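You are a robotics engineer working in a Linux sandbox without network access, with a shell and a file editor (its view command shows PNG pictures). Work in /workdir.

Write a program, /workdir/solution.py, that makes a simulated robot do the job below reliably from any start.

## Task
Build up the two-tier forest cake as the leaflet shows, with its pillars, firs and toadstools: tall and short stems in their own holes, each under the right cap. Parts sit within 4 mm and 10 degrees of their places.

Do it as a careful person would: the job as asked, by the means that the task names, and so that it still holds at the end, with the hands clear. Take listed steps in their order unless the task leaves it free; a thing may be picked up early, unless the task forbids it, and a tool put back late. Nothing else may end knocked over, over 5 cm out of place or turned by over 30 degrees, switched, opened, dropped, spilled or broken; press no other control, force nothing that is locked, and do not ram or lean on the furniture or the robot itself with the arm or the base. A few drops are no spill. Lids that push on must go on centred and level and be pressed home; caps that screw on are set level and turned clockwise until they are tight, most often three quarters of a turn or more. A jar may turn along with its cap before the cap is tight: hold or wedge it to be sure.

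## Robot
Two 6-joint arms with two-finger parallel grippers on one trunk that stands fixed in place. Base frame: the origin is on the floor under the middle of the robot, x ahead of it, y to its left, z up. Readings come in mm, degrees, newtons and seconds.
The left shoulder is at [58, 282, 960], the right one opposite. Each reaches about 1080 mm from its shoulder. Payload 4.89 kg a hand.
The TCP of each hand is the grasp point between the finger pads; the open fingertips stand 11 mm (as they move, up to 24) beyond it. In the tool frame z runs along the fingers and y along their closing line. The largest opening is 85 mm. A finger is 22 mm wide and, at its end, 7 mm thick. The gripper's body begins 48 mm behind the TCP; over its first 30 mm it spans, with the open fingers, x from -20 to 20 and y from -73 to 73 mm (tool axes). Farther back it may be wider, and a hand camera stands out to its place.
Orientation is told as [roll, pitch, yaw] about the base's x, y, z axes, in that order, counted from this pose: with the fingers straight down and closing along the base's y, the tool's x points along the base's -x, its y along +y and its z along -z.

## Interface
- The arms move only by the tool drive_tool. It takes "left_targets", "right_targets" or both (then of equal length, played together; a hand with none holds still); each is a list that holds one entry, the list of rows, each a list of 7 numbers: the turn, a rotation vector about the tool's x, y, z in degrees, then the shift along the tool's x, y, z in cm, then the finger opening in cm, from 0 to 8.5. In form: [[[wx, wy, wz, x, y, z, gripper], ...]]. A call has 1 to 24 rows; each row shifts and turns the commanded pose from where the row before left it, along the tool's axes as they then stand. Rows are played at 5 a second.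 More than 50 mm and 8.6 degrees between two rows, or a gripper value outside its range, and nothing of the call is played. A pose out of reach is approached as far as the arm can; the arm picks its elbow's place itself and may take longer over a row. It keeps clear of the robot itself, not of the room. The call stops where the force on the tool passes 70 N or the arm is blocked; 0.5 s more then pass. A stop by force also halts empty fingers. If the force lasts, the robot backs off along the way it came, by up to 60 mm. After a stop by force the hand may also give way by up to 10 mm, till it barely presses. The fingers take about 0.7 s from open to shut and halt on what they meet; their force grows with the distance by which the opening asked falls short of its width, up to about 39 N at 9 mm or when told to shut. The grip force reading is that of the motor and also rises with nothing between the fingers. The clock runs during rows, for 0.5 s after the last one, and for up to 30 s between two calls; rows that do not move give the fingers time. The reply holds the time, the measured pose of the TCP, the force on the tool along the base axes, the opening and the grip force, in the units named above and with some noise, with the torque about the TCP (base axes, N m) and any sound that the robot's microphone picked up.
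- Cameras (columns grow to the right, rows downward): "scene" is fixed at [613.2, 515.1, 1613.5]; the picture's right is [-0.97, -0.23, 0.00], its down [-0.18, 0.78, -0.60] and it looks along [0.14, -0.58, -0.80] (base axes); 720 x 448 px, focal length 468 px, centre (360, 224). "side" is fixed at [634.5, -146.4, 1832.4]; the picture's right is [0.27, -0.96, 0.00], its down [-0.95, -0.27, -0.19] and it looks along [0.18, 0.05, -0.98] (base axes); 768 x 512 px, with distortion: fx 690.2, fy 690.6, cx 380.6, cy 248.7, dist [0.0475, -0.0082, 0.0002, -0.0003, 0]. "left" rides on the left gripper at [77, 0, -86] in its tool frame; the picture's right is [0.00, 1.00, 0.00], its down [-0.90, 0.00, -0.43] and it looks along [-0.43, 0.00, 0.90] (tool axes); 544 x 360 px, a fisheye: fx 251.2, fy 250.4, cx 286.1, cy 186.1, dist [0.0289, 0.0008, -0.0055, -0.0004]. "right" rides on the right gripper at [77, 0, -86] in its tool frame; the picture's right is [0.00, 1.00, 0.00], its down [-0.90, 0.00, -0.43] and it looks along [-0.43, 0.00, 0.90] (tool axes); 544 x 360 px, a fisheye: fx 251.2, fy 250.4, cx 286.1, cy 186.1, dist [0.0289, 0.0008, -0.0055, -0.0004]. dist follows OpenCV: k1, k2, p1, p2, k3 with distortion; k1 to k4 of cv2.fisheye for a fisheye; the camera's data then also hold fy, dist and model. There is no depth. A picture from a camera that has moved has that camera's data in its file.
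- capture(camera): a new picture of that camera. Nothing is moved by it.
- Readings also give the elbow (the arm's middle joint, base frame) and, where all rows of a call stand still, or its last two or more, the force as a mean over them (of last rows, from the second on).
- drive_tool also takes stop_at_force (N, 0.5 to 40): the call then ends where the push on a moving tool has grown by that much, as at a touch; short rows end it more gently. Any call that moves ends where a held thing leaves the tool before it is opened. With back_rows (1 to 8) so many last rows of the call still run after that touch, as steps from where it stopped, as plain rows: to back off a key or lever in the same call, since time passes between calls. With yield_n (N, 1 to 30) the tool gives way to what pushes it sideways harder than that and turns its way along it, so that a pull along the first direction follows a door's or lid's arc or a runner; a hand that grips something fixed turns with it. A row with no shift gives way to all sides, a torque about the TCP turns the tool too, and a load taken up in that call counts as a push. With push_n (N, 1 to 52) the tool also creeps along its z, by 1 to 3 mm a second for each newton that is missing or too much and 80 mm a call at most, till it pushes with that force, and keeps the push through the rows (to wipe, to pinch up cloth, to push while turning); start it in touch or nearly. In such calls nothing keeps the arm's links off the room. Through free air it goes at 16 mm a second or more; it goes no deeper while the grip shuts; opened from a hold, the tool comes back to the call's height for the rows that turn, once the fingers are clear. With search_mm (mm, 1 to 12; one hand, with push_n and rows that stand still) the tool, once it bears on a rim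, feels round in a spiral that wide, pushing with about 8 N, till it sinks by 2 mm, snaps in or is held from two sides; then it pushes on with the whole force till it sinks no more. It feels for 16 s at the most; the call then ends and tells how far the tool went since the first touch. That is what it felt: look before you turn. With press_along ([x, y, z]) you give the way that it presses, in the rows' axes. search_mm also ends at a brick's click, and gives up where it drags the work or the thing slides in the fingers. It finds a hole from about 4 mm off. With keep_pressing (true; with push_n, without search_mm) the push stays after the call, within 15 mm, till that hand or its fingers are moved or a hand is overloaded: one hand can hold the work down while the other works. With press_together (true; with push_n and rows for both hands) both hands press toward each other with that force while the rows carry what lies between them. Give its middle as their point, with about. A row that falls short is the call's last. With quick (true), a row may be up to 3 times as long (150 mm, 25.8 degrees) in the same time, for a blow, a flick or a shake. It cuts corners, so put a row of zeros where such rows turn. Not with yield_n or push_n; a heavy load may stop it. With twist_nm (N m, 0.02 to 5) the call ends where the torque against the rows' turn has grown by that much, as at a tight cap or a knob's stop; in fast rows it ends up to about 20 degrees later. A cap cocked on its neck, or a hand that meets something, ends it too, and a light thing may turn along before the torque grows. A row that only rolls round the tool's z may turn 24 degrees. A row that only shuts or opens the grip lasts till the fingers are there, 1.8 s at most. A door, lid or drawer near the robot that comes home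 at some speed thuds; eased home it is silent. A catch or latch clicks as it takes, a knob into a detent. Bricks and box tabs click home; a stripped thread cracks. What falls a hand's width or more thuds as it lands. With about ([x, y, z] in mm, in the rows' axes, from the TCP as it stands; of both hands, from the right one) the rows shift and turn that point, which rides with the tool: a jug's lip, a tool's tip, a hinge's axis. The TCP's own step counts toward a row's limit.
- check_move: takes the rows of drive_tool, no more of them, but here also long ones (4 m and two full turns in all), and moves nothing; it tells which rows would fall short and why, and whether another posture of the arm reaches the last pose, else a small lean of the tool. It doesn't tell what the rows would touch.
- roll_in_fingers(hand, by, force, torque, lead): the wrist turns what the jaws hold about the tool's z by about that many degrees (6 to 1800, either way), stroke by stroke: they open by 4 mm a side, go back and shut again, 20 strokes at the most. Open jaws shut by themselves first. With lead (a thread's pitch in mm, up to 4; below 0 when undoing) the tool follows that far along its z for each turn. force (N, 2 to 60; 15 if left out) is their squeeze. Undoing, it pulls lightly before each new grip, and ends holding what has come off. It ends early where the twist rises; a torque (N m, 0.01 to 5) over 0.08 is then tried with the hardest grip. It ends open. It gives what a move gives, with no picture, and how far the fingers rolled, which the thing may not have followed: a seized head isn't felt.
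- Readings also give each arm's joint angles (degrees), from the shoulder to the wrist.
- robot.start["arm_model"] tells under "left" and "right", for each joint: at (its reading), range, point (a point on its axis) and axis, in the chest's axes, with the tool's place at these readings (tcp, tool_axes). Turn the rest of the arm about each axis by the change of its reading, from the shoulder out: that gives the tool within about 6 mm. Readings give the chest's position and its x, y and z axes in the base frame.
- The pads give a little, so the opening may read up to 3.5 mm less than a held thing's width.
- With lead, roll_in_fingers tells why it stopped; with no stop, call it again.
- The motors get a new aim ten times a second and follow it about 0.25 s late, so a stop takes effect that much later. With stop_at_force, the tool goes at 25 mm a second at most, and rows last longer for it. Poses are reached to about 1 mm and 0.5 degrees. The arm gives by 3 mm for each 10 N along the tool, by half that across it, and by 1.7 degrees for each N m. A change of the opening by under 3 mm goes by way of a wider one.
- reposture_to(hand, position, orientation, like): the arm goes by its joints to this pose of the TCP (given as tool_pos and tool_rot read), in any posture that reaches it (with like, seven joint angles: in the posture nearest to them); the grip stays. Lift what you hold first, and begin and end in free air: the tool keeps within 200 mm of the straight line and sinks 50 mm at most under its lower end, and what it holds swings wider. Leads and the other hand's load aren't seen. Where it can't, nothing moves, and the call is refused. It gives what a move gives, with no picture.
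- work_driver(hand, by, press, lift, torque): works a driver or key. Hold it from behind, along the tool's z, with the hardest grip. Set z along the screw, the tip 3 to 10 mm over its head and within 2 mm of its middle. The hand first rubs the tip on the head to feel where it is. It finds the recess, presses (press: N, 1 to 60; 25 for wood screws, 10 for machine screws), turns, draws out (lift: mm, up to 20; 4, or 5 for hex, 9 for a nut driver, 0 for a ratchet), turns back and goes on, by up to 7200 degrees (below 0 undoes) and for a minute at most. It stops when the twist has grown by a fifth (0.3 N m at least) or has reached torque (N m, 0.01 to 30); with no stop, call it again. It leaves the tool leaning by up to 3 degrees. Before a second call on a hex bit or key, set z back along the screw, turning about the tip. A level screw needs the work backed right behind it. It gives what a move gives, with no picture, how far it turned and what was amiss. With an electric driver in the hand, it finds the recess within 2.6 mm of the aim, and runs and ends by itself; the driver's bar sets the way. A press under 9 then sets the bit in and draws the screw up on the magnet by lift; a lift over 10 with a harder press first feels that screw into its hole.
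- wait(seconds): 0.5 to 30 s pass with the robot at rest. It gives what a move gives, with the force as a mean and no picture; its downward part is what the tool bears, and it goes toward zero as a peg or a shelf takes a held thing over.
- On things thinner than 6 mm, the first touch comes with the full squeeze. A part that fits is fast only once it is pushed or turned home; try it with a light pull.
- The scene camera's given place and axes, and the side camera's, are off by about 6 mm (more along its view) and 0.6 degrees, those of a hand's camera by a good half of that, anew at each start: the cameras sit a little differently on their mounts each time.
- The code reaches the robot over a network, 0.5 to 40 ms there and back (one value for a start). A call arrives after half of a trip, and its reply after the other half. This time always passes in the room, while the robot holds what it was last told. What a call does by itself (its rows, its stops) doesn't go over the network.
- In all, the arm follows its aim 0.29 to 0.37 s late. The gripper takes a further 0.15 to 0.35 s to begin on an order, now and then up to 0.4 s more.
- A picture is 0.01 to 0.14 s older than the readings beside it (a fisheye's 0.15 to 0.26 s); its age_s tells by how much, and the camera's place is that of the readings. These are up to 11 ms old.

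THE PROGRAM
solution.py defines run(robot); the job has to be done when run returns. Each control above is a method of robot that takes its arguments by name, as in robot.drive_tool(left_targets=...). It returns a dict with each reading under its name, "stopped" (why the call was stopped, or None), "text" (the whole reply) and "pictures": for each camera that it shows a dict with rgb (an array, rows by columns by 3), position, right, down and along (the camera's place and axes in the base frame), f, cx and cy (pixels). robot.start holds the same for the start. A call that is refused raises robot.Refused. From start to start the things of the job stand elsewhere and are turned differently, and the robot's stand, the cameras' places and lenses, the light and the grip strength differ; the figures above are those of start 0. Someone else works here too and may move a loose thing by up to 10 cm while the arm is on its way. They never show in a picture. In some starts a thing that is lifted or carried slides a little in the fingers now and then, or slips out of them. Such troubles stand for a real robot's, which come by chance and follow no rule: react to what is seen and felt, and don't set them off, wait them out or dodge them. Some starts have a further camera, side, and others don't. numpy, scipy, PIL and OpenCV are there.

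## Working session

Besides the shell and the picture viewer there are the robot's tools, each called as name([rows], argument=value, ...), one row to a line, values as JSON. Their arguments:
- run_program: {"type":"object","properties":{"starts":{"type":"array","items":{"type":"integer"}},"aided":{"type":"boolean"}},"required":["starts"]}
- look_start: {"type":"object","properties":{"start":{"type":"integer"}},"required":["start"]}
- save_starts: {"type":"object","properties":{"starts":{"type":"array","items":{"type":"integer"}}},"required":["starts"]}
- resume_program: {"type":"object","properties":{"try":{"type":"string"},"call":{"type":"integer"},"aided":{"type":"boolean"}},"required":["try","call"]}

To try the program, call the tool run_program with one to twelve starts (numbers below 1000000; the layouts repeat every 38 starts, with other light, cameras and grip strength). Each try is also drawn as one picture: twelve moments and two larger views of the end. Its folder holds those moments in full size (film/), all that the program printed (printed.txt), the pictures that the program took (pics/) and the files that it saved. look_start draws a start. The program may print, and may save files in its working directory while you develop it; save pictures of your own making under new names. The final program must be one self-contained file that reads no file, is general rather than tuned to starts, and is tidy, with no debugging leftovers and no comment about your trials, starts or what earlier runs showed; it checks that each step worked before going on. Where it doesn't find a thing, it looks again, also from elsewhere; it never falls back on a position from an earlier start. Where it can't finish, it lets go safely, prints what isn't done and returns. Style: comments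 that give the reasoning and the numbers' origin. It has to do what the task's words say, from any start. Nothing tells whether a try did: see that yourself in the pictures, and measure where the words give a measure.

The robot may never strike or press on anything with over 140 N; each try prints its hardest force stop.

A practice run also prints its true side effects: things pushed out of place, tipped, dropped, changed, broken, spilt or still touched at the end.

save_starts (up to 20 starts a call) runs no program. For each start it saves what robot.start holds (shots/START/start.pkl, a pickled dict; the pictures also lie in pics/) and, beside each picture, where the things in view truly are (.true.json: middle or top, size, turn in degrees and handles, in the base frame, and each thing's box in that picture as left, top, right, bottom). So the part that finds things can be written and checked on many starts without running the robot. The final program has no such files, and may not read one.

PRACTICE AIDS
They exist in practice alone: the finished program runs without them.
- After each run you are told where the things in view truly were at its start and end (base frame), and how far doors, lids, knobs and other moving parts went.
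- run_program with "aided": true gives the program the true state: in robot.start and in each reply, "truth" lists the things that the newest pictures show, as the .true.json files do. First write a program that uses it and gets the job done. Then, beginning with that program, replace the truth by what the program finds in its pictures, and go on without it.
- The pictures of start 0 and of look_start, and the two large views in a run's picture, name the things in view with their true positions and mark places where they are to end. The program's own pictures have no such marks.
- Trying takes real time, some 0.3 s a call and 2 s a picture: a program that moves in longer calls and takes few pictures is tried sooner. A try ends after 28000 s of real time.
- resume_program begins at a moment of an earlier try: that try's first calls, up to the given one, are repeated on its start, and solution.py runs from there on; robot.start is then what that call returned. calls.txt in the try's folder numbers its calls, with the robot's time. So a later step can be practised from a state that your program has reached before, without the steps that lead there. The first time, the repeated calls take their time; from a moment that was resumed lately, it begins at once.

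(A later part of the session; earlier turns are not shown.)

```bash
cd /workdir; cat src/p5_find.py src/p6_plan.py
```

```text
# ---------------------------------------------------------------------------------------------
# Finding things
# ---------------------------------------------------------------------------------------------
OFFSETS = np.arange(-14.0, 14.1, 0.5)       # pixels across an expected edge at which it is looked for
SCATTER = np.random.default_rng(0).normal(size=(400, 6))


def freedoms(shifts=(), turns=()):
    """The ways a thing may be off, as rows of a shift and a turn, each of the size to be expected."""
    return np.array([[*shift, 0, 0, 0] for shift in shifts] + [[0, 0, 0, *spin] for spin in turns], float)


def leeway(level, height, lean, spin=0.0):
    return freedoms(np.diag([level, level, height]), np.diag([lean, lean, spin]))


class Match:
    """A thing's edges laid over pictures.  For each point of them that is in sight: how much there is
    an edge at each offset across it, and how far it shifts as the thing moves."""

    def __init__(self, thing, views, bench, without=()):
        self.thing = thing
        profiles, slopes, weights, rims = [np.zeros((0, len(OFFSETS)))], [np.zeros((0, 6))], [[]], [[]]
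        self.sight = 0.0        # how many whole sights of the thing the views add up to
        for view in views:
            points, directions = thing.edges(view.eye)
            count = len(points)
            keep = view.shows(view.project(points)) & ~view.behind_hands(points)
            points, directions = points[keep], directions[keep]
            keep = ~bench.hidden(view.eye, points, without)
            points, directions = points[keep], directions[keep]
            if len(points) < 8:
                continue
            pixels = view.project(points)
            jacobian = view.project(points[:, None] + np.eye(3)) - pixels[:, None]
            along = np.einsum("nk,nkj->nj", directions, jacobian)
            normal = unit(along[:, ::-1] * [1, -1])
            doubled = np.stack([normal[:, 0] ** 2 - normal[:, 1] ** 2, 2 * normal[:, 0] * normal[:, 1]], -1)
            field = view.sample(view.edge_field, pixels[:, None] + OFFSETS[:, None] * normal[:, None])
            profiles.append(dot(field, doubled[:, None]))
            slope = dot(jacobian, normal[:, None])
            slopes.append(np.hstack([slope, np.radians(np.cross(points - thing.middle, slope))]))
            weights.append(np.minimum(norm(along), 1.5))        # by the edge's length in the picture
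            rims.append(abs(directions @ thing.axis) < 0.01)
            self.sight += len(points) / count
        self.profiles, self.slopes, self.weights = np.vstack(profiles), np.vstack(slopes), np.concatenate(weights)
        self.rims = np.concatenate(rims)
        self.score = self.rate(self.profiles[:, abs(OFFSETS) < 0.6].max(axis=1))

    def rate(self, found):
        """A score from 0 to 1.  Rims and flanks both have to fit, as any long edge would do for a flank."""
        overall = self.weights @ found / (self.weights.sum() + 10)
        rims, flanks = ((weights @ found + 10 * overall) / (weights.sum() + 10)
                        for weights in (self.weights * self.rims, self.weights * (1 - self.rims)))
        return np.sqrt(np.maximum(rims, 0) * np.maximum(flanks, 0))

    def shifted(self, step):
        rotation = turn(step[3:])
        return self.thing.moved(rotation, self.thing.middle - rotation @ self.thing.middle + step[:3])

    def scatter(self, ways, blur):
        """The best of many trial steps, and its score."""
        trials = SCATTER[:, :len(ways)] * np.linspace(0, 1.1, len(SCATTER))[:, None] ** 0.5
        index = np.rint((self.slopes @ (trials @ ways).T - OFFSETS[0]) * 2).astype(int).clip(0, len(OFFSETS) - 1)
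        profiles = gaussian_filter1d(self.profiles, 2 * blur, axis=1)
        scores = self.rate(np.take_along_axis(profiles, index, axis=1))
        best = np.argmax(scores - 0.003 * dot(trials, trials))
        return trials[best] @ ways, scores[best]

    def polish(self, ways, so_far):
        """The step that draws each point to the edge beside it, by least squares.  Edges are seen to
        about a pixel, and neighbouring points err together, so that each counts for a tenth."""
        slopes, x = self.slopes @ ways.T, np.zeros(len(ways))
        so_far = so_far @ np.linalg.pinv(ways)
        for width in (1.6, 1.6, 1.2, 1.2, 0.9, 0.9, 0.9, 0.9):
            pull = self.profiles.clip(0) ** 2 * np.exp(-0.5 * ((OFFSETS - (slopes @ x)[:, None]) / width) ** 2)
            mass = pull.sum(axis=1) + 1e-9
            weighted = slopes.T * (0.3 * self.weights * mass / (mass + 1))
            x = np.linalg.solve(weighted @ slopes + np.eye(len(ways)), weighted @ (pull @ OFFSETS / mass) - so_far)
        return x @ ways


def fit(thing, views, bench, ways):
    """Moves a thing, in the given ways, to where the pictures show its edges, and scores it."""
    without, total = [thing], np.zeros(6)
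    for stage in range(4):
        match = Match(thing, views, bench, without)
        step = match.scatter(ways / (1 + 2 * stage), 1.5 - 0.7 * stage)[0] if stage < 2 else match.polish(ways, total)
        thing, total = match.shifted(step), total + step
    match = Match(thing, views, bench, without)
    thing.score, thing.sight = match.score, match.sight
    return thing


def facing(views, point, count):
    """The nearest views that have a point in their picture."""
    views = [view for view in views if view.shows(view.project(point))]
    return sorted(views, key=lambda view: norm(view.eye - point))[:count]


def colour_map(views, name, points):
    """How well points have a colour in all views; near views count for more."""
    total = weights = 1e-3
    for view in views:
        pixels = view.project(points)
        weight = view.shows(pixels) / (1 + (norm(points - view.eye) / 300) ** 4)
        total, weights = total + weight * view.sample(view.likeness(name), pixels), weights + weight
    return (total / (weights + 0.15)).astype(np.float32)


def level_grid(middle, half, size, z):
    x, y = [middle[k] + np.arange(-half[k], half[k] + 1e-6, size) for k in (0, 1)]
    return np.stack(np.broadcast_arrays(x[:, None], y, z), -1)


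def best_match(image, template):
    match = cv2.filter2D(image, -1, template.astype(np.float32), borderType=cv2.BORDER_CONSTANT)
    return match.max(), np.unravel_index(match.argmax(), match.shape)


def table_tint(view):
    """The table's colour in a picture, roughly: most of what the hands see at first is table."""
    image, seen = view.flat(view.log, np.array([850.0, 0.0, TABLE]), (200, 500), 5.0)
    return np.median(image[seen], axis=0)


def board_tint(views, bench):
    """The same from the cake's board, which is the same green on any table."""
    points, colours = on_table(bench.cake, polar(140.0, 0, BOARD_TOP) @ turn(np.outer(np.arange(0, 360, 3), UP))), []
    for view in views:
        pixels = view.project(points)
        colours += list(view.sample(view.log, pixels)[view.shows(pixels) & ~bench.hidden(view.eye, points)])
    return np.median(colours, axis=0) - [-0.3, -0.05, -0.37]


def relocate(pose, holes, views, bench):
    """The pose of the cake or the rack by those of its holes that the views show, and how many they are."""
    sightings = []
    for view in views:
        rims = [on_table(pose, mouth + radius * heading(np.arange(0, 360, 90)) + UP) for mouth, radius in holes]
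        clear = [hole for hole, rim in zip(holes, rims) if norm(rim[0] - view.eye) < 330
                 and not np.any(view.behind_hands(rim) | bench.hidden(view.eye, rim))]
        sightings.append((view, *sight_holes(view, pose, clear, 5.0)))

    def misfit(x):
        """In pixels, of which a hole is off by half a one; the old pose is good to 1.5 mm and 0.7 degrees."""
        errors = [(view.project(on_table(x, mouths)) - view.project(seen)).ravel() for view, mouths, seen in sightings]
        return np.concatenate(errors + [0.5 * (x - pose) / [1.5, 1.5, 0.7]])

    return least_squares(misfit, pose, loss="soft_l1", f_scale=0.5).x, sum(len(seen) for _, _, seen in sightings)


def find_cake(views):
    """The middle of the cake, roughly, by its green board; or None."""
    grid = level_grid((850, 0), (400, 700), 4.0, BOARD_TOP)
    ring = disc(BOARD_RADIUS, 4.0, 172) - disc(CAKE_RADIUS + 4, 4.0, 172)
    score, at = best_match(colour_map(views, "board", grid), (2 * ring - disc(170, 4.0, 172)) / ring.sum())
    return grid[at][:2] if score > 0.15 else None


def find_tray(kind, views, bench):
    """The rack or the slate, by its colour and then by its rim; or None."""
    half, top = TRAYS[kind]
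    grid, patch = level_grid(bench.cake, (320, 640), 4.0, top), level_grid((0, 0), (168, 168), 4.0, 0.0)
    image, found = colour_map(views, kind, grid), []
    for yaw in range(0, 180, 6):
        outside = np.max(abs(patch @ turn(UP * yaw))[..., :2] - half, axis=-1)
        score, at = best_match(image, (2.0 * (outside < 0) - (outside < 18)) / np.sum(outside < 0))
        found.append((score, *grid[at][:2], yaw))
    score, *pose = max(found)
    tray = Tray(kind, pose)
    tray = fit(tray, facing(views, tray.middle, 6), bench, leeway(5, 0, 0, 3))
    return tray if score > 0.15 and tray.score > 0.25 else None


def usual_leeway(part):
    """How far off a part that rests somewhere may be from a first guess."""
    if part.kind in CAPS:
        return leeway(4, 2, 8)
    if part.lean < 20:
        return leeway(3, 0.4, 1.5)
    level, down = across(part.axis)
    return freedoms([3 * level, part.length / 8 * part.axis, 1.5 * down], [4 * level, 10 * UP])


def colour_fit(part, views, bench):
    """How well the part has its colour where the views show it, 0 to 1."""
    name = part.kind if part.kind in COLOURS else "cream"
    heights = np.linspace(0.7, 0.85, 5) if part.kind == "tier" else np.linspace(0.35, 0.75, 5)
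    found = [0.0]
    for view in views:
        points = part.at(heights * part.length)
        points = points + unit(view.eye - points) * part.radius(heights * part.length)[:, None]
        pixels = view.project(points)
        seen = view.shows(pixels) & ~view.behind_hands(points) & ~bench.hidden(view.eye, points, [part])
        found += list(view.sample(view.likeness(name), pixels)[seen])
    return np.mean(found)


def peaks(image, shapes, count):
    """The cells at which an image best shows one of the shapes on an empty ground, and which shape."""
    matches = []
    for shape in shapes:
        ground = cv2.dilate(shape, disc(3, 1, 3).round().astype(np.uint8)) - shape
        matches.append(cv2.filter2D(image, -1, shape / shape.sum() - 0.8 * ground / ground.sum()))
    match = np.max(matches, axis=0)
    found = np.argwhere((match == cv2.dilate(match, np.ones((9, 9), np.uint8))) & (match > 0.06))
    found = sorted(map(tuple, found), key=lambda at: -match[at])[:count]
    return [(at, int(np.argmax([match[at] for match in matches]))) for at in found]


def lying(kind, place, way, bench):
    """The pose in which a part lies with its middle over a place, pointing one way: its weight is as
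    low as it can get."""
    shape = Part(kind, np.zeros(3))
    along = np.linspace(-0.5, 0.5, 81) * shape.length
    radii = shape.radius(along + shape.length / 2)
    pitch = np.radians(np.arange(-40.0, 41.0))[:, None]
    floor = bench.floor(place + (along * np.cos(pitch))[..., None] * way)
    z = np.max(floor + radii * np.cos(pitch) - along * np.sin(pitch), axis=1)
    k = np.argmin(z + np.average(along, weights=radii ** 2) * np.sin(pitch[:, 0]))
    axis = np.cos(pitch[k]) * way + np.sin(pitch[k]) * UP
    return Part(kind, [*place[:2], z[k]] - shape.length / 2 * axis, axis)


def sitting(kind, place, bench):
    """The same for a cap that sits on its underside, which may be across an edge."""
    radius, height = OUTLINE[kind][0, 1], OUTLINE[kind][-1, 0]
    way, slant = combinations(np.arange(0, 360, 15), np.arange(0, 37, 3))
    rotations = turn(heading(way) * slant[:, None])
    spoke, share = combinations(np.arange(0, 360, 15), (0.2, 0.4, 0.6, 0.8, 0.97))
    points = (heading(spoke) * radius * share[:, None] - 0.4 * height * UP) @ np.swapaxes(rotations, 1, 2)     # from its weight
    z = np.max(bench.floor(points + place) - points[..., 2], axis=1)
    axis = rotations[z.argmin()] @ UP
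    return Part(kind, [*place[:2], z.min()] - 0.4 * height * axis, axis)


def at_rest(guess, part, bench):
    """The nearest pose in which a part, fitted from a guess, can stay by itself."""
    floor = bench.floor(part.middle[None])[0]
    if guess.lean < 20 and not -7 < guess.foot[2] - floor < 12:     # in a hole or on a pin
        return guess
    if part.kind in CAPS:
        return sitting(part.kind, part.middle, bench) if part.lean < 90 else Part(part.kind, [*part.middle[:2], floor + part.length], -UP)
    if part.lean < 20:
        return Part(part.kind, [*part.middle[:2], floor])
    return lying(part.kind, part.middle, unit(part.axis * [1, 1, 0]), bench)


def hole_guesses(kind, bench):
    """Poses that a part would have in the rack, or built in."""
    if kind not in CAPS + ("tier",) and "rack" in bench.trays:
        for mouth in on_table(bench.trays["rack"].pose, RACK_MOUTHS):
            yield Part(kind, mouth - rack_depth(kind) * UP)
    for seat in SEATS:
        if seat.kind == kind and seat in bench.tried:
            yield Part(kind, on_table(bench.cake, seat.foot))


def colour_guesses(kind, count, views, bench, middle, half):
    """Poses for a part wherever its colour shows at the height at which it would if it stood or lay there."""
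    size, colour = 2.5, kind if kind in COLOURS else "spot"
    floor, patch = level_grid(middle, half, size, 0.0), level_grid((0, 0), (70, 70), size, 0.0)
    floor[..., 2] = bench.floor(floor)
    length, radius = OUTLINE[kind][-1, 0], OUTLINE[kind][:, 1].max()
    height, spread = (10.0, radius) if kind in CAPS else (38.0, 10.0) if kind == "fir" else (length - 5, 7.0)
    for at, _ in peaks(colour_map(views, colour, floor + UP * height), [disc(spread, size, 30)], count):
        yield sitting(kind, floor[at], bench) if kind in CAPS else Part(kind, floor[at])
        if kind in CAPS:
            yield Part(kind, floor[at] + length * UP, -UP)
    if kind in CAPS + ("tier",):
        return
    extent = 22.0 if kind == "fir" else length / 2      # only a fir's crown is green
    ways = heading(np.arange(0, 180.0, 15))
    shapes = [((abs(patch @ way) < extent) & (abs(patch @ np.cross(UP, way)) < 0.75 * radius)).astype(np.float32) for way in ways]
    for (at, k), sign in itertools.product(peaks(colour_map(views, colour, floor + UP * 11), shapes, count), (1, -1)):
        # Near a step in the floor, a little more to the front or back makes for quite another slope.
        poses = [lying(kind, floor[at] + shift * ways[k], sign * ways[k], bench) for shift in (0, -9, 9)]
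        yield from (pose for n, pose in enumerate(poses) if all(angle_between(pose.axis, other.axis) > 5 for other in poses[:n]))


def confirm(guess, views, bench, known=False):
    """A guess, fitted to the pictures, or None if they do not bear it out.  True parts score from 0.3
    upward, and mere chance up to 0.2.  Less colour is asked of a part that is known to have been there."""
    views = facing(views, guess.middle, 6)
    if not known and colour_fit(guess, views, bench) < 0.15:
        return None
    match = Match(guess, views[:4], bench)
    step, score = match.scatter(usual_leeway(guess), 1.5)
    if score < 0.06:
        return None
    part = fit(match.shifted(step), views, bench, usual_leeway(guess))
    # Edges leave a part's height and lean in doubt, so a pose of rest wins unless it fits clearly worse.
    resting = at_rest(guess, part, bench)
    resting = fit(resting, views, bench, 0.3 * usual_leeway(resting))
    part = resting if resting.score > 0.85 * part.score else part
    core = part.at(np.linspace(0.1 if part.lean > 20 else 0.7, 0.9, 9) * part.length)
    if part.score < 0.24 or np.any(core[:, 2] < bench.floor(core)) or colour_fit(part, views, bench) < (0.08 if known else 0.25):
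        return None
    return part


def find_parts(kinds, views, bench, middle, half):
    """Looks for the missing parts of some kinds, in holes and then in a stretch of the table.  The best
    fits are taken first, as a part also half fits guesses of other kinds at its place."""
    for in_holes in (True, False):
        guesses = [guess for kind, count in bench.missing().items() if kind in kinds for guess in (
            hole_guesses(kind, bench) if in_holes else colour_guesses(kind, count + 6, views, bench, middle, half))]
        found = [confirm(guess, views, bench) for guess in guesses if not any(map(guess.overlaps, bench.parts()))]
        for part in sorted(filter(None, found), key=lambda part: -part.score):
            if bench.missing()[part.kind] and not any(map(part.overlaps, bench.parts())):
                bench.add(part)
# ---------------------------------------------------------------------------------------------
# Planning grips
# ---------------------------------------------------------------------------------------------
# The heights over its foot at which each kind may be gripped, the better first; a fir's are its rims.
GRIP_HEIGHTS = {"pillar": (98.0,), "tall": (36.0,), "short": (26.0, 29.0, 32.5), "fir": (26.1, 46.1, 61.1), "tier": (80.0,),
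                **dict.fromkeys(CAPS, (6.5, 8.5))}
# Where on the pad that point may lie: across the pad, and back from its end.  Near a corner it holds
# less well, but only there can a slanting finger take what lies close to the table.
PAD_SPOTS = [(0.0, 11.0), (0.0, 7.0), (0.0, 4.5)] + [(side * x, back) for x, back in ((4, 7), (6, 5), (7.5, 3.5)) for side in (1, -1)]
PLAY = 9.0          # the fingers open by so much more than a part is wide
FLOOR_GAP = 0.7     # left under the fingertips
ROOM_COSTS = np.array([np.inf, 14.0, 6.0, 2.0, 0.0])
AZIMUTHS = np.arange(0.0, 360.0, 15.0)

Grip = collections.namedtuple("Grip", "cost held width height style", defaults=(None, None))
Plan = collections.namedtuple("Plan", "cost arm grip azimuth", defaults=(np.inf, None, None, None))


@functools.lru_cache(maxsize=None)
def grips(kind):
    """The ways to hold a kind of part, the best first.  Its axis lies between the pads, and may slant
    to either side of the fingers' direction; a slant costs, as the part is then pressed in sideways."""
    shape, found = Part(kind, np.zeros(3)), []
    for tilt, (rank, height), (x, back) in itertools.product(range(-90, 91, 10), enumerate(GRIP_HEIGHTS[kind]), PAD_SPOTS):
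        axis, width = turn([0.0, tilt, 0.0]) @ -UP, 2 * shape.radius(height)
        held = Part(kind, np.array([x, 0.0, fingertip(width) - back]) - height * axis, axis)
        heights = np.arange(0.0, shape.length)
        between = heights[(abs(held.at(heights)[:, 0]) < PAD_HALF) & (held.at(heights)[:, 2] < fingertip(width))]
        if 2 * shape.radius(between).max() < width + 1.8:      # else the pads would meet a wider place first
            found.append(Grip(40 / min(back, PAD_HALF - abs(x)) + 2 * rank + min(abs(tilt) / 20, 3.3) ** 2, held, width, height, (kind, tilt, height)))
    return sorted(found, key=lambda grip: grip.cost)


def poses_for(held, part, azimuths):
    """Tool poses that bring a held part onto a part's pose, turned about its axis by the azimuths."""
    first = unit(np.cross([0.0, 1.0, 0.0], held.axis))
    closing = heading(azimuths)[..., :2] @ np.array(across(part.axis))
    axis = np.broadcast_to(part.axis, closing.shape)
    R = np.stack([np.cross(closing, axis), closing, axis], -1) @ np.array([first, np.cross(held.axis, first), held.axis])
    return part.foot - R @ held.foot, R


def rate_poses(arm, grip, part, azimuths, bench, relief, give=2.5):
    """Tool poses for taking or leaving a part at each azimuth, coming from above, and what they cost;
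    inf where it cannot be done.  The hand stays higher by up to give mm where the floor is in its way,
    and for what lies flat it goes down as far as the floor allows."""
    p, R = poses_for(grip.held, part, azimuths)
    tips = np.stack(combinations((-PAD_HALF, PAD_HALF), np.array([-0.5, 0.5]) * (grip.width + 7), fingertip(grip.width)), -1)
    tips = tips @ np.swapaxes(R, -1, -2) + p[:, None]
    rise = np.max(bench.floor(tips) + FLOOR_GAP - tips[..., 2], axis=1).clip(-2.5 if 45 < part.lean < 135 else 0.0)
    p = p + np.outer(rise, UP)
    costs, slack = np.full(len(p), np.inf), arm.joints(p, R)[1]
    k = np.flatnonzero((slack > SLACK) & (rise < give))
    if len(k):
        fingers, rest = arm.body(p[k], R[k], grip.width + PLAY)
        load = grip.held.rings(12.0, 6).reshape(-1, 3) @ np.swapaxes(R[k], -1, -2) + p[k, None]
        lift = np.maximum(relief.lift(np.concatenate([fingers, rest, load], axis=1)), 35.0)
        slack = np.minimum(slack[k], arm.joints(p[k] + lift[:, None] * UP, R[k])[1])
        costs[k] = (ROOM_COSTS[relief.room(fingers, rest)] + np.where(slack > SLACK, 30 / np.maximum(slack, SLACK), np.inf)
                    + 6 * rise[k].clip(0) + 10 * abs(R[k, 2, 1])    # fingers that close level press nothing sideways
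                    + 0.03 * np.maximum(-arm.sign * (p[k] - 200 * R[k, :, 2])[:, 1], 0))    # leaves the other arm its side
    return costs, p, R


def plan_grips(arms, part, goals, bench, limit=np.inf):
    """For each goal, the best plan to take a part there: the arm, the grip, and its azimuth at the part.
    It has no arm if there is none that costs less than the limit."""
    relief, plans = bench.relief([part]), [Plan(limit)] * len(goals)
    for grip, arm in itertools.product(grips(part.kind), arms):
        if all(plan.cost < grip.cost for plan in plans):
            break
        taking = grip.cost + 5 * arm.setbacks[grip.style] + rate_poses(arm, grip, part, AZIMUTHS, bench, relief)[0]
        for k, goal in enumerate(goals):
            if taking.min() < plans[k].cost:
                leaving = rate_poses(arm, grip, goal, AZIMUTHS, bench, relief)[0]
                # The tier's pegs are hidden till it is lifted, so some turn in every quarter has to be open.
                total = taking.min() + (leaving.reshape(4, -1).min(axis=0).max() if part.kind == "tier" else leaving.min())
                if total < plans[k].cost:
                    plans[k] = Plan(total, arm, grip, AZIMUTHS[taking.argmin()])
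    return plans
```

```bash
cd /workdir; sed -n 1,270p src/p7_job.py
```

```text
# ---------------------------------------------------------------------------------------------
# Looking over the table
# ---------------------------------------------------------------------------------------------
# Where the survey looks on each side of the cake: ahead and aside of its middle, and from which
# azimuth and elevation.  Every spot of the table is then seen from at least three directions.
SURVEY = ((-130, 230, 180, 65), (60, 230, 60, 70), (-130, 400, 135, 60), (60, 400, 90, 60), (-30, 300, -100, 55))
RACK_KINDS, SLATE_KINDS = ("pillar", "tall", "short", "fir"), CAPS + ("tier",)


class Surveyor(Rig):
    """Keeps the bench up to date with what the hand cameras show."""

    def __init__(self, robot):
        super().__init__(robot)
        self.last_seen = None       # where a part went missing

    def spot(self, ahead, aside, z):
        return np.array([[self.bench.cake[0] + ahead, self.bench.cake[1] + aside, z]])

    def look_at(self, points, azimuth, elevation, distance=260.0):
        """A picture of a place: from an empty hand, and from the one on that side of the cake, if it can."""
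        side = 1 if points[0, 1] + 100 * heading(azimuth)[1] > self.bench.cake[1] else -1
        arms = sorted(self.arms, key=lambda arm: (bool(arm.held), arm.sign != side))
        return self.observe(arms, points, looking_from(azimuth, elevation), distance)

    def overview(self):
        """Finds the cake in a picture from each hand; if need be, the hands move on outward."""
        for ahead, aside in ((700.0, 190.0), (620.0, 420.0), (780.0, 300.0)):
            views = []
            for arm in self.arms:
                self.travel(arm, np.array([ahead, arm.sign * aside - 90.0, 1060.0]), tool_axes(0, 0, 0))
                views.append(self.shoot(arm))
                views[-1].retint(table_tint(views[-1]))
            middle = find_cake(views)
            if middle is not None:
                return middle
        raise Trouble("the cake is nowhere in sight")

    def survey(self):
        """Finds the cake, calibrates the hand cameras on its holes, and finds the trays and the parts."""
        bench = self.bench
        bench.cake = np.append(self.overview(), 0.0)
        close, wide = [], []
        for arm in self.arms:
            for azimuth, elevation in ((180, 89), (180, 50), (90, 50), (20, 62)):
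                cost = looking_from(arm.sign * azimuth, elevation)
                close.append((arm, self.observe([arm], self.spot(0, 0, CAKE_TOP + 1), cost, 215.0)))
            for ahead, aside, azimuth, elevation in SURVEY:
                cost = looking_from(arm.sign * azimuth, elevation)
                wide.append((arm, self.observe([arm], self.spot(ahead, arm.sign * aside, TABLE + 30), cost, 260.0)))
        pose, score = match_holes([view for _, view in close[:2] + close[4:6]], CAKE_HOLES, bench.cake, 16, np.arange(0.0, 360, 2))
        if score < 0.35:
            raise Trouble("the cake's holes are not where its board is")
        bench.cake, misfit = calibrate(pose, close)
        if misfit > 0.8:
            raise Trouble("the pictures of the cake's holes do not agree")
        for arm in self.arms:
            own = [view for owner, view in close + wide if owner is arm]
            arm.tint = board_tint(own, bench)
            for view in own:
                view.remount(arm.mount)
                view.retint(arm.tint)
        self.take_stock([view for _, view in close + wide])

    def take_stock(self, views, around=None):
        """Brings the bench up to date with pictures: what is no longer there is struck off, and what is
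        missing is looked for round a point, or else round its tray and then all over the table."""
        bench = self.bench
        self.locate_cake(views)
        for kind in TRAYS:
            tray = bench.trays.get(kind)
            if tray:
                tray = fit(tray, facing(views, tray.middle, 6), bench, leeway(2, 0, 0, 1))
            if not tray or tray.sight > 1.5:
                tray = tray if tray and tray.score > 0.3 else find_tray(kind, views, bench)
                bench.trays.update({kind: tray} if tray else {})
        for seat in SEATS[::-1]:    # what bears another part is in its place as long as that is
            if seat in bench.built and not any(seat in above.bases for above in bench.built):
                self.review(bench.built[seat], views)
        for part in list(bench.loose):
            self.review(part, views)
        if around is not None:
            find_parts(STOCK, views, bench, around, (200, 200))
        else:
            for kind, kinds, half in (("rack", RACK_KINDS, (220, 220)), ("slate", SLATE_KINDS, (360, 220))):
                if kind in bench.trays:
                    find_parts(kinds, views, bench, bench.trays[kind].pose, half)
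            find_parts(STOCK, views, bench, bench.cake, (280, 520))
        bench.surveyed = not bench.missing()

    def review(self, part, views):
        """Fits a part anew if the views show enough of its place, and strikes it off if it is not there."""
        views = [view for view in views if norm(view.eye - part.middle) < 340]
        if Match(part, views, self.bench, [part]).sight > 1.2:
            self.bench.remove(part)
            found = confirm(part, views, self.bench, known=True)
            if found:
                self.bench.add(found)
            else:
                self.last_seen = part.middle

    def locate_cake(self, views):
        """Follows the cake, which slides easily, by its open holes.  Returns how many were seen."""
        bench = self.bench
        pose, count = relocate(bench.cake, bench.open_holes(), views, bench)
        bench.move_cake(pose)
        return count

    def regain_cake(self, search):
        """Finds the cake after a shift of up to search mm, by its open holes and the bores of its pillars."""
        bench = self.bench
        bench.surveyed = False
        views = [self.look_at(self.spot(0, 0, CAKE_TOP), azimuth, 75, 260.0) for azimuth in (100, 180, 260)]
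        holes = bench.open_holes() + [(seat.foot + OUTLINE["pillar"][-1, 0] * UP, SMALL_HOLE) for seat in PILLARS if seat in bench.built]
        pose, score = match_holes(views, holes, bench.cake, search, bench.cake[2] + np.arange(-40.0, 40.1, 0.5))
        if score < 0.3:
            raise Trouble("the cake's holes are not found again")
        bench.move_cake(pose)
        self.take_stock(views, bench.cake)

    def search(self):
        """Looks for missing parts: round the place where one was last seen, then all over the table,
        and each time from other directions."""
        self.bench.surveyed = False
        for shift in (0, 60, 200):
            if self.last_seen is not None:
                place = np.append(self.last_seen[:2], self.bench.floor(self.last_seen[None])[0] + 15)
                self.take_stock([self.look_at(place[None], shift + azimuth, 60, 230.0) for azimuth in (60, 180, 300)], place)
            if self.bench.missing():
                self.take_stock([self.look_at(self.spot(ahead, side * aside, TABLE + 30), side * (azimuth + shift), elevation)
                                 for side in (1, -1) for ahead, aside, azimuth, elevation in SURVEY + ((100, 90, 40, 70), (-150, 90, 160, 55))])
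            if not self.bench.missing():
                return
        raise Stuck("cannot find " + ", ".join(self.bench.missing()))

    def inspect(self):
        """Looks at the cake from all round; a part that does not sit right counts as loose again."""
        views = [self.look_at(self.spot(*(50 * heading(azimuth))[:2], CAKE_TOP + 10), azimuth, 40, 215.0) for azimuth in (70, 150, 210, 290)]
        self.take_stock(views, self.bench.cake)

    def places_of_rest(self, part):
        """Poses in which a part can be left for a while: in holes of the rack that are seen to be open
        and of its size, and on bare table beside the trays."""
        bench, kind, places = self.bench, part.kind, []
        others = np.vstack([other.rings().reshape(-1, 3) for other in bench.parts([part])])
        for tray in bench.trays.values():
            view = self.look_at(tray.middle[None], 180, 80)
            if tray.kind == "rack" and kind in RACK_KINDS:
                seen = sight_holes(view, tray.pose, [(mouth, hole_radius(kind)) for mouth in RACK_MOUTHS], 4.0)[1]
                places += [Part(kind, mouth - rack_depth(kind) * UP) for mouth in seen]
            beside = [(x, y, TABLE) * np.append(np.add(tray.half, 55), 1) for x in (-1, 0, 1) for y in (-1, 0, 1) if x or y]
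            for spot in on_table(tray.pose, beside):
                if kind in RACK_KINDS:
                    poses = [lying(kind, spot, way, bench) for way in heading(np.arange(0.0, 360, 90))]
                else:
                    poses = [Part(kind, spot)]
                for pose in poses:
                    under = (pose.rings()[:, :, None] + 12 * heading(np.arange(0, 360, 90))).reshape(-1, 3) * [1, 1, 0] + TABLE * UP
                    if (np.all(bench.floor(under) == TABLE) and under[:, 0].min() > bench.cake[0] - BOARD_RADIUS - 30
                            and cKDTree(others[:, :2]).query(under[:, :2])[0].min() > 15
                            and np.percentile(colour_map([view], "cream", under), 5) > 0.15):
                        places.append(pose)
        return places


# ---------------------------------------------------------------------------------------------
# Handling one part
# ---------------------------------------------------------------------------------------------
TOUCH = 4.0         # N; well over the force readings' noise, and too little to shift the cake
PUSH = 9.0          # N, to get a part past the chamfer of its hole
HOVER = 14.0        # a part waits so far over its hole while it is measured; it may have slid a little


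class Handler(Surveyor):
    """Takes parts and puts them down."""

    def recheck(self, part, views):
        """Fits a loose part anew; a lying one also end for end, as its two ends look much alike."""
        guesses = [part] + ([lying(part.kind, part.middle, unit(-part.axis * [1, 1, 0]), self.bench)] if 45 < part.lean < 135 else [])
        self.bench.remove(part)
        self.last_seen = part.middle
        found = list(filter(None, (confirm(guess, views, self.bench, known=True) for guess in guesses)))
        part = max(found, key=lambda part: part.score) if found else None
        if not part or Match(part, views[-1:], self.bench).score < 0.15:
            raise Trouble(f"a {guesses[0].kind} is no longer where it was")
        self.bench.add(part)
        return part

    def grasp(self, part, plan):
        """Shuts the fingers on a part where it is.  The last look comes just before they go down."""
        bench, arm, grip = self.bench, plan.arm, plan.grip
        p, R = poses_for(grip.held, part, np.array(plan.azimuth))
        later = unit(p + R @ CAMERA + 60 * UP - part.middle)

        def cost(outward):
            """The part's flank, from a direction well apart from that of the last look."""
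            return abs(angle_between(outward, later) - 55) + 40 * dot(outward, part.axis) ** 2 + 30 * np.maximum(0.6 - outward[:, 2], 0)

        views = [self.observe([arm, self.other(arm)], part.at(np.array([0.6, 0.8, 1.0]) * part.length), cost, 180.0, [part])]
        arm.set_grip(grip.width + PLAY)
        relief = bench.relief()
        self.travel(arm, p + UP * relief.lift(self.cloud(arm, p, R)), R, relief, descend=False)
        views.append(self.shoot(arm))
        part = self.recheck(part, views)

        # The azimuth that keeps the hand turned as it is, or one close by.
        offsets = np.arange(-15.0, 16.0, 5.0)
        costs, p, R = rate_poses(arm, grip, part, bearing(np.array(across(part.axis)) @ R[:, 1]) + offsets, bench, bench.relief([part]))
        k = np.argmin(costs + abs(offsets) / 10)
        p, R = p[k], R[k]
        if np.isinf(costs[k]) or angle_between(R[:, 2], arm.R[:, 2]) > 25:
            raise Trouble(f"the {part.kind} lies otherwise than it seemed, and needs another grip")
        bench.remove(part)
        above = np.append(p[:2], arm.p[2])
        arm.settle(above, R, 0.8, 2)
        if arm.move(p, R, stop_at_force=TOUCH) and arm.p[2] > p[2] + 2.5:
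            arm.move(above, R)
            raise Trouble(f"the fingers met something on their way to the {part.kind}")
        arm.settle(p, R)
        arm.set_grip(0.0)
        width = arm.opening
        if not grip.width - 4.5 < width < 2 * part.outline[:, 1].clip(0, grip.width / 2 + 3).max() + 2:
            arm.set_grip(max(grip.width, width) + PLAY)
            arm.move(above, R)
            raise Trouble(f"the fingers shut to {width:.1f} mm on a {part.kind}")
        arm.origin = part
        arm.hold(part)
        # The pads centre the part, and line a long one up between them.
        held, height = arm.held, (grip.held.at(grip.height) - arm.held.foot) @ arm.held.axis
        axis = held.axis if part.kind in CAPS else unit(held.axis * [1, 0, 1])
        arm.held = Part(part.kind, held.at(height) * [1, 0, 1] - height * axis, axis)

    def pick(self, part, plan):
        """Takes a part, and draws it out of any hole that it stands in."""
        arm = plan.arm
        self.grasp(part, plan)
        arm.move(arm.p + UP * (self.bench.floor(part.foot[None])[0] - part.foot[2] + 8).clip(8), step=10.0)
        self.check_hold(arm)

    def check_hold(self, arm):
        if arm.held and arm.opening < 4.0:
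            kind, self.last_seen, arm.held = arm.held.kind, arm.p, None
            raise Trouble(f"the {kind} has slipped out of the fingers")

    def watch(self, arm, below, elevation, shun=None):
        """Pictures of a held part and of a point below it: from the other hand, which looks along the
        closing line, since the part slides across that, if it can get there; and from the holding hand."""
        def cost(outward):
            level = unit(outward * [1, 1, 0])
            aside = np.degrees(np.arccos(abs(level @ arm.R[:, 1]).clip(0, 1)))
            repeat = 0 if shun is None else np.maximum(60 - angle_between(outward, shun), 0)
            return abs(90 - angle_between(outward, UP) - elevation) + 0.4 * abs(aside - 20) + repeat

        points = np.vstack([arm.load().at(np.array([-1.0, 4.0, 9.0])), below])
        other, views = self.other(arm), []
        for _ in range(2):
            try:
                views = [self.observe([other], points, cost, 175.0)]
                break
            except Trouble:     # from where it rests, the other hand has more ways to come
                self.park(other)
        views.append(self.shoot(arm))
        self.check_hold(arm)
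        return views

    def gauge(self, arm, views):
        """Measures how the part sits in the fingers.  They centre it along their closing line; across
        that it may have slid, and it may have swung about the line."""
        x, y, z = arm.R.T
        expected, pivot = arm.load(), arm.p + (fingertip(arm.opening) - 7) * z
```

```bash
cd /workdir; sed -n 271,540p src/p7_job.py
```

```text
        spin = [2.0 * expected.axis] if isinstance(expected, Tier) else []
        ways = freedoms([2.5 * x, 2.5 * z, 0.3 * y], [5 * y, (3.0 if expected.kind in CAPS else 1.0) * np.cross(y, expected.axis), *spin])
        best = (0.0, None)
        for angle, slide in itertools.product((0, -12, 12, -25, 25, -40, 40), (0, -6, 6, 13, -13)):
            swung = expected.moved(turn(angle * y), pivot - turn(angle * y) @ pivot - slide * expected.axis)
            part = fit(swung, views, self.bench, ways)
            best = max(best, (part.score - 0.001 * abs(angle) - 0.003 * abs(slide), part), key=lambda pair: pair[0])
        part = best[1]
        if best[0] < 0.2:
            raise Trouble(f"the {expected.kind} cannot be made out in the fingers")
        arm.hold(part)
        for view in views:
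            view.load = part

    def gauge_pegs(self, arm):
        """Shows the tier's underside to the other hand, in free air in front of the cake."""
        R = turn(UP * wrap(180 - bearing(-arm.R[:, 2]))) @ arm.R if arm.R[2, 2] > -0.99 else arm.R
        self.travel(arm, np.array([self.bench.cake[0] - 190, arm.sign * 40, 1000.0]) - R @ arm.held.foot, R)
        views = self.watch(arm, np.zeros((0, 3)), -30)
        body = fit(arm.load(), views, self.bench, leeway(2, 3, 4))
        trials = [Tier(body.foot, body.axis, heading(angle)) for angle in np.arange(0.0, 90, 4)]
        arm.hold(max(trials, key=lambda tier: Match(tier, views[:1], self.bench).scatter(leeway(0.5, 0.5, 0.3, 2), 0.8)[1]))
        self.gauge(arm, views)

    def pose_over(self, arm, goal, relief):
        """The cost of the best tool pose in which the held part is at its goal, and that pose.  If the
        part has slid up, the fingertips end on the surface and it drops the last of the way."""
        azimuths = np.arange(0.0, 360, 7.5)
        if isinstance(goal, Tier):
            R = poses_for(arm.held, goal, np.array(0.0))[1]
            azimuths = bearing(goal.spoke) - bearing(R @ arm.held.spoke) + np.arange(0.0, 360, 90)
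        costs, p, R = rate_poses(arm, Grip(0.0, arm.held, arm.opening), goal, azimuths, self.bench, relief, give=5.0)
        k = np.argmin(costs + 0.01 * abs(arm.joints(p, R)[0] - arm.joints(arm.p, arm.R)[0]).max(axis=1))
        return costs[k], p[k], R[k]

    def hover(self, arm, goal, depth):
        """Brings the held part over its goal."""
        relief = self.bench.relief()
        cost, p, R = self.pose_over(arm, goal, relief)
        if np.isinf(cost):
            raise Trouble(f"there is no room for the hand at the {goal.kind}'s place")
        self.travel(arm, p + (depth + HOVER) * UP, R, relief)

    @staticmethod
    def aligned(arm, goal):
        """The tool pose nearest to the present one in which the held part is at its goal."""
        R = swing(arm.R @ arm.held.axis, goal.axis) @ arm.R
        if isinstance(goal, Tier):
            R = turn(UP * wrap(bearing(goal.spoke) - bearing(R @ arm.held.spoke), 90)) @ R
        return goal.foot - R @ arm.held.foot, R

    def lower(self, arm, goal, depth, feel):
        """Lowers the held part by touch, and returns how far it is short of its goal."""
        def short_of():
            return (arm.load().foot - goal.foot)[2]

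        p, R = self.aligned(arm, goal)
        arm.settle(np.append(p[:2], arm.p[2]), R, 1.5, 1)
        arm.settle(p + (depth + 3) * UP, R, 0.35)
        # At each stop the hand gives way to where the chamfer guides the part, and goes on from there.
        for force in (TOUCH, PUSH, PUSH):
            before = short_of()
            arm.move(arm.p - (before + 3.5) * UP, step=10.0, stop_at_force=force)
            if short_of() < 2.0 or (force == PUSH and short_of() > before - 1.0):
                break
        if feel and short_of() > max(depth - 2.5, 2.0):     # it stands on the rim
            arm.follow([], rest=2, push_n=PUSH, search_mm=4.0, press_along=(-UP @ arm.R).tolist())
        self.check_hold(arm)
        return short_of()

    def put(self, arm, aim, depth):
        """Puts the held part down, depth mm into a hole.  aim gives the goal, corrected by any pictures
        that it is handed."""
        goal, shun, misses = aim(), None, 0
        if isinstance(goal, Tier):
            self.gauge_pegs(arm)
        self.hover(arm, goal, depth)
        for _ in range(6):
            views = self.watch(arm, goal.at(np.array([depth + 1.0])), 0 if goal.kind == "tier" else 15 if goal.kind in CAPS else 30, shun)
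            self.gauge(arm, views)
            goal = aim(views)
            if angle_between(arm.load().axis, goal.axis) > 7:   # it has swung: straighten it, and look again
                self.hover(arm, goal, depth)
                continue
            if self.lower(arm, goal, depth, misses > 1) < np.clip(depth / 2, 3.0, 15.0):
                self.let_go(arm, goal)
                return
            arm.move(arm.p + UP * (goal.foot[2] + depth + HOVER - arm.load().foot[2]), step=15.0)
            shun, misses = unit(views[0].eye - goal.foot), misses + 1
        raise Trouble(f"the {goal.kind} does not go into its place")

    def release(self, arm):
        """Opens, and rises clear of the part."""
        part, arm.held = arm.load(), None
        self.last_seen = part.middle
        arm.set_grip(arm.opening + PLAY - 1)
        tip = (arm.p + fingertip(arm.opening) * arm.R[:, 2])[2] - PAD_HALF * abs(arm.R[2, 0])
        arm.move(arm.p + UP * max(part.rings()[..., 2].max() + 12 - tip, 20.0), step=15.0)

    def let_go(self, arm, goal):
        """Releases a part, and looks at how it has been left."""
        self.release(arm)
        part = confirm(goal, [self.shoot(hand) for hand in self.arms], self.bench, known=True)
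        if not part:
            raise Trouble(f"the {goal.kind} is not seen where it was put")
        self.bench.add(part)

    def put_down(self, arm, place):
        """Leaves the held part at a place of rest; a hole is measured anew in the pictures."""
        depth = max(self.bench.floor(place.foot[None])[0] - place.foot[2], 0.0)

        def aim(views=()):
            if depth < 5:
                return place
            hole = ((place.foot[2] + depth) * UP, hole_radius(place.kind))
            return Part(place.kind, [*relocate(place.foot * [1, 1, 0], [hole], views, self.bench)[0][:2], place.foot[2]])

        self.put(arm, aim, depth)

    def empty(self, arm):
        """Gets a part out of the fingers after a trouble.  It goes where the hand has most room, and
        rather stands than lies; if that fails too, it is lowered by touch where it came from."""
        try:
            arm.follow([], rest=2)      # time for fingers that have lost it to shut
            self.check_hold(arm)
            places, relief = [arm.origin] + self.places_of_rest(arm.held), self.bench.relief()
            self.put_down(arm, min(places, key=lambda place: self.pose_over(arm, place, relief)[0] + place.lean / 5))
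        except Trouble as trouble:
            print("Trouble:", trouble)
            if arm.held:
                p, R = self.aligned(arm, arm.origin)
                self.travel(arm, p, R, descend=False)
                arm.move(p - 5 * UP, stop_at_force=TOUCH)
                self.release(arm)


# ---------------------------------------------------------------------------------------------
# The job
# ---------------------------------------------------------------------------------------------
AWKWARD = 30.0      # easy plans cost about 10; from this cost on, handling a part twice may be safer
DRAW = 40.0         # how far the cake may be drawn nearer; the task lets things end 50 mm from their place


class Builder(Handler):
    """Builds the kit up in the leaflet's order."""

    def __init__(self, robot):
        super().__init__(robot)
        self.drawn = False

    def goal(self, seat, views=()):
        """Where a seat's part has to go; pictures, if given, first correct what it goes into or onto."""
        bench, bases = self.bench, seat.bases
        if views and not self.locate_cake(views) and not bases:
            if fit(Part("cake", [*bench.cake[:2], TABLE]), views, bench, leeway(0.5, 0.3, 0.1)).score < 0.1:
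                raise Trouble("the cake is not seen in its place")
        for base in bases if views else []:
            bench.built[base] = fit(bench.built[base], views, bench, leeway(1.0, 0.3, 0.7))
            if bench.built[base].score < 0.12 and bench.built[base].sight > 0.5:
                self.last_seen = bench.built.pop(base).middle
                raise Trouble(f"the {base.kind} is not seen in its place")
        tops = np.array([bench.built[base].at(bench.built[base].length) for base in bases])
        if seat is TIER:
            pose = fit_pose(bench.cake, np.array([[*base.mouth[:2], seat.mouth[2]] for base in PILLARS]), tops)[0]
            return Tier(on_table(pose, seat.foot), UP, heading(pose[2]))
        return Part(seat.kind, [*tops[0, :2], seat.foot[2]] if bases else on_table(bench.cake, seat.foot))

    def choose(self, seats):
        """The part for the first of some seats, and its plan.  Like parts are shared out among like
        seats at the least cost in all."""
        alike = [seat for seat in seats if seat.kind == seats[0].kind]
        parts = [part for part in self.bench.loose if part.kind == seats[0].kind]
        plans = [plan_grips(self.arms, part, [self.goal(seat) for seat in alike], self.bench) for part in parts]
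        order = min(itertools.permutations(range(len(parts)), len(alike)),
                    key=lambda order: sum(min(plans[n][k].cost, 500) * (1 + 0.01 * (k == 0)) for k, n in enumerate(order)))
        return parts[order[0]], plans[order[0]][0]

    def draw_nearer(self):
        """Draws the cake toward the robot by a pillar, along a way that is free."""
        bench, self.drawn = self.bench, True
        for way in heading(np.array([180.0, 160.0, 200.0, 140.0, 220.0])):
            middle = np.append(bench.cake[:2], 0) + DRAW * way
            rim = middle + (BOARD_RADIUS + 4) * heading(bearing(way) + np.arange(-90.0, 91, 3))
            if np.any(bench.floor(rim) > TABLE) or any(norm((part.rings() - middle)[..., :2]).min() < BOARD_RADIUS + 6 for part in bench.loose):
                continue
            # The farther a pillar stands from the line of the pull, the more the cake turns.
            for seat in sorted(PILLARS, key=lambda seat: norm(np.cross(way, (bench.built[seat].foot - middle) * [1, 1, 0]))):
                pillar = bench.built[seat]
                plan = plan_grips(self.arms, pillar, [pillar], bench)[0]
                if plan.arm:
                    self.grasp(pillar, plan)
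                    start = plan.arm.p
                    plan.arm.move(start + DRAW * way, step=4.0, stop_at_force=25.0)
                    bench.built[seat] = plan.arm.origin
                    bench.move_cake(bench.cake + (plan.arm.p - start) * [1, 1, 0])
                    self.release(plan.arm)
                    self.regain_cake(12.0)
                    return
        raise Stuck("a place on the cake is out of reach")

    def plan_detour(self, part, goal, direct):
        """The place of rest by way of which a part best gets to its goal, and the plan to take it there;
        or None and the direct plan.  Costs add up as squares: one awkward grip is worse than two fair ones."""
        bench, best, limit = self.bench, (None, direct), min(direct.cost - 2, 120.0)
        places = self.places_of_rest(part)
        firsts = plan_grips(self.arms, part, places, bench, limit)
        bench.remove(part)
        for place, first in sorted(zip(places, firsts), key=lambda pair: pair[1].cost):
            if first.cost < limit:
                second = plan_grips(self.arms, place, [goal], bench, np.sqrt(limit ** 2 - first.cost ** 2))[0]
                if second.arm:
                    best, limit = (place, first), np.hypot(first.cost, second.cost) - 1
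        bench.add(part)
        return best

    def advance(self, seats):
        """Builds in the next part, or brings that a step nearer."""
        seat, goal = seats[0], self.goal(seats[0])
        part, plan = self.choose(seats)
        if seat in FIRS and not plan.arm and not self.drawn and not plan_grips(self.arms, goal, [goal], self.bench)[0].arm:
            self.draw_nearer()
            return
        place = None
        if plan.cost > AWKWARD:
            place, plan = self.plan_detour(part, goal, plan)
        if not plan.arm:
            raise Stuck("no grip has room for a " + seat.kind)
        plan.arm.setbacks[plan.grip.style] += 1     # unless all goes well
        self.pick(part, plan)
        if place:
            self.put_down(plan.arm, place)
        else:
            self.bench.tried.add(seat)
            self.put(plan.arm, functools.partial(self.goal, seat), seat.depth)
        plan.arm.setbacks[plan.grip.style] = 0

    def build(self):
        self.survey()
        troubles, inspected = 0, None
        while troubles < 20:
            try:
                for arm in self.arms:
                    if arm.held:
                        self.empty(arm)
                if self.bench.missing():
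                    self.search()
                step = next((step for step in STEPS if any(seat not in self.bench.built for seat in step)), None)
                if step in ([TIER], None) and inspected != (step,):
                    inspected = (step,)
                    self.inspect()
                elif step is None:
                    return
                else:
                    inspected = None
                    self.advance([seat for seat in step if seat not in self.bench.built])
            except Trouble as trouble:
                print("Trouble:", trouble)
                troubles += 1
        raise Stuck("too many troubles")


def run(robot):
    builder = Builder(robot)
    try:
        builder.build()
    except (Trouble, Stuck) as reason:
        print("Stopped:", reason)
    for arm in builder.arms:
        builder.park(arm)
    print("Not done:", [seat.kind for seat in SEATS if seat not in builder.bench.built])
```

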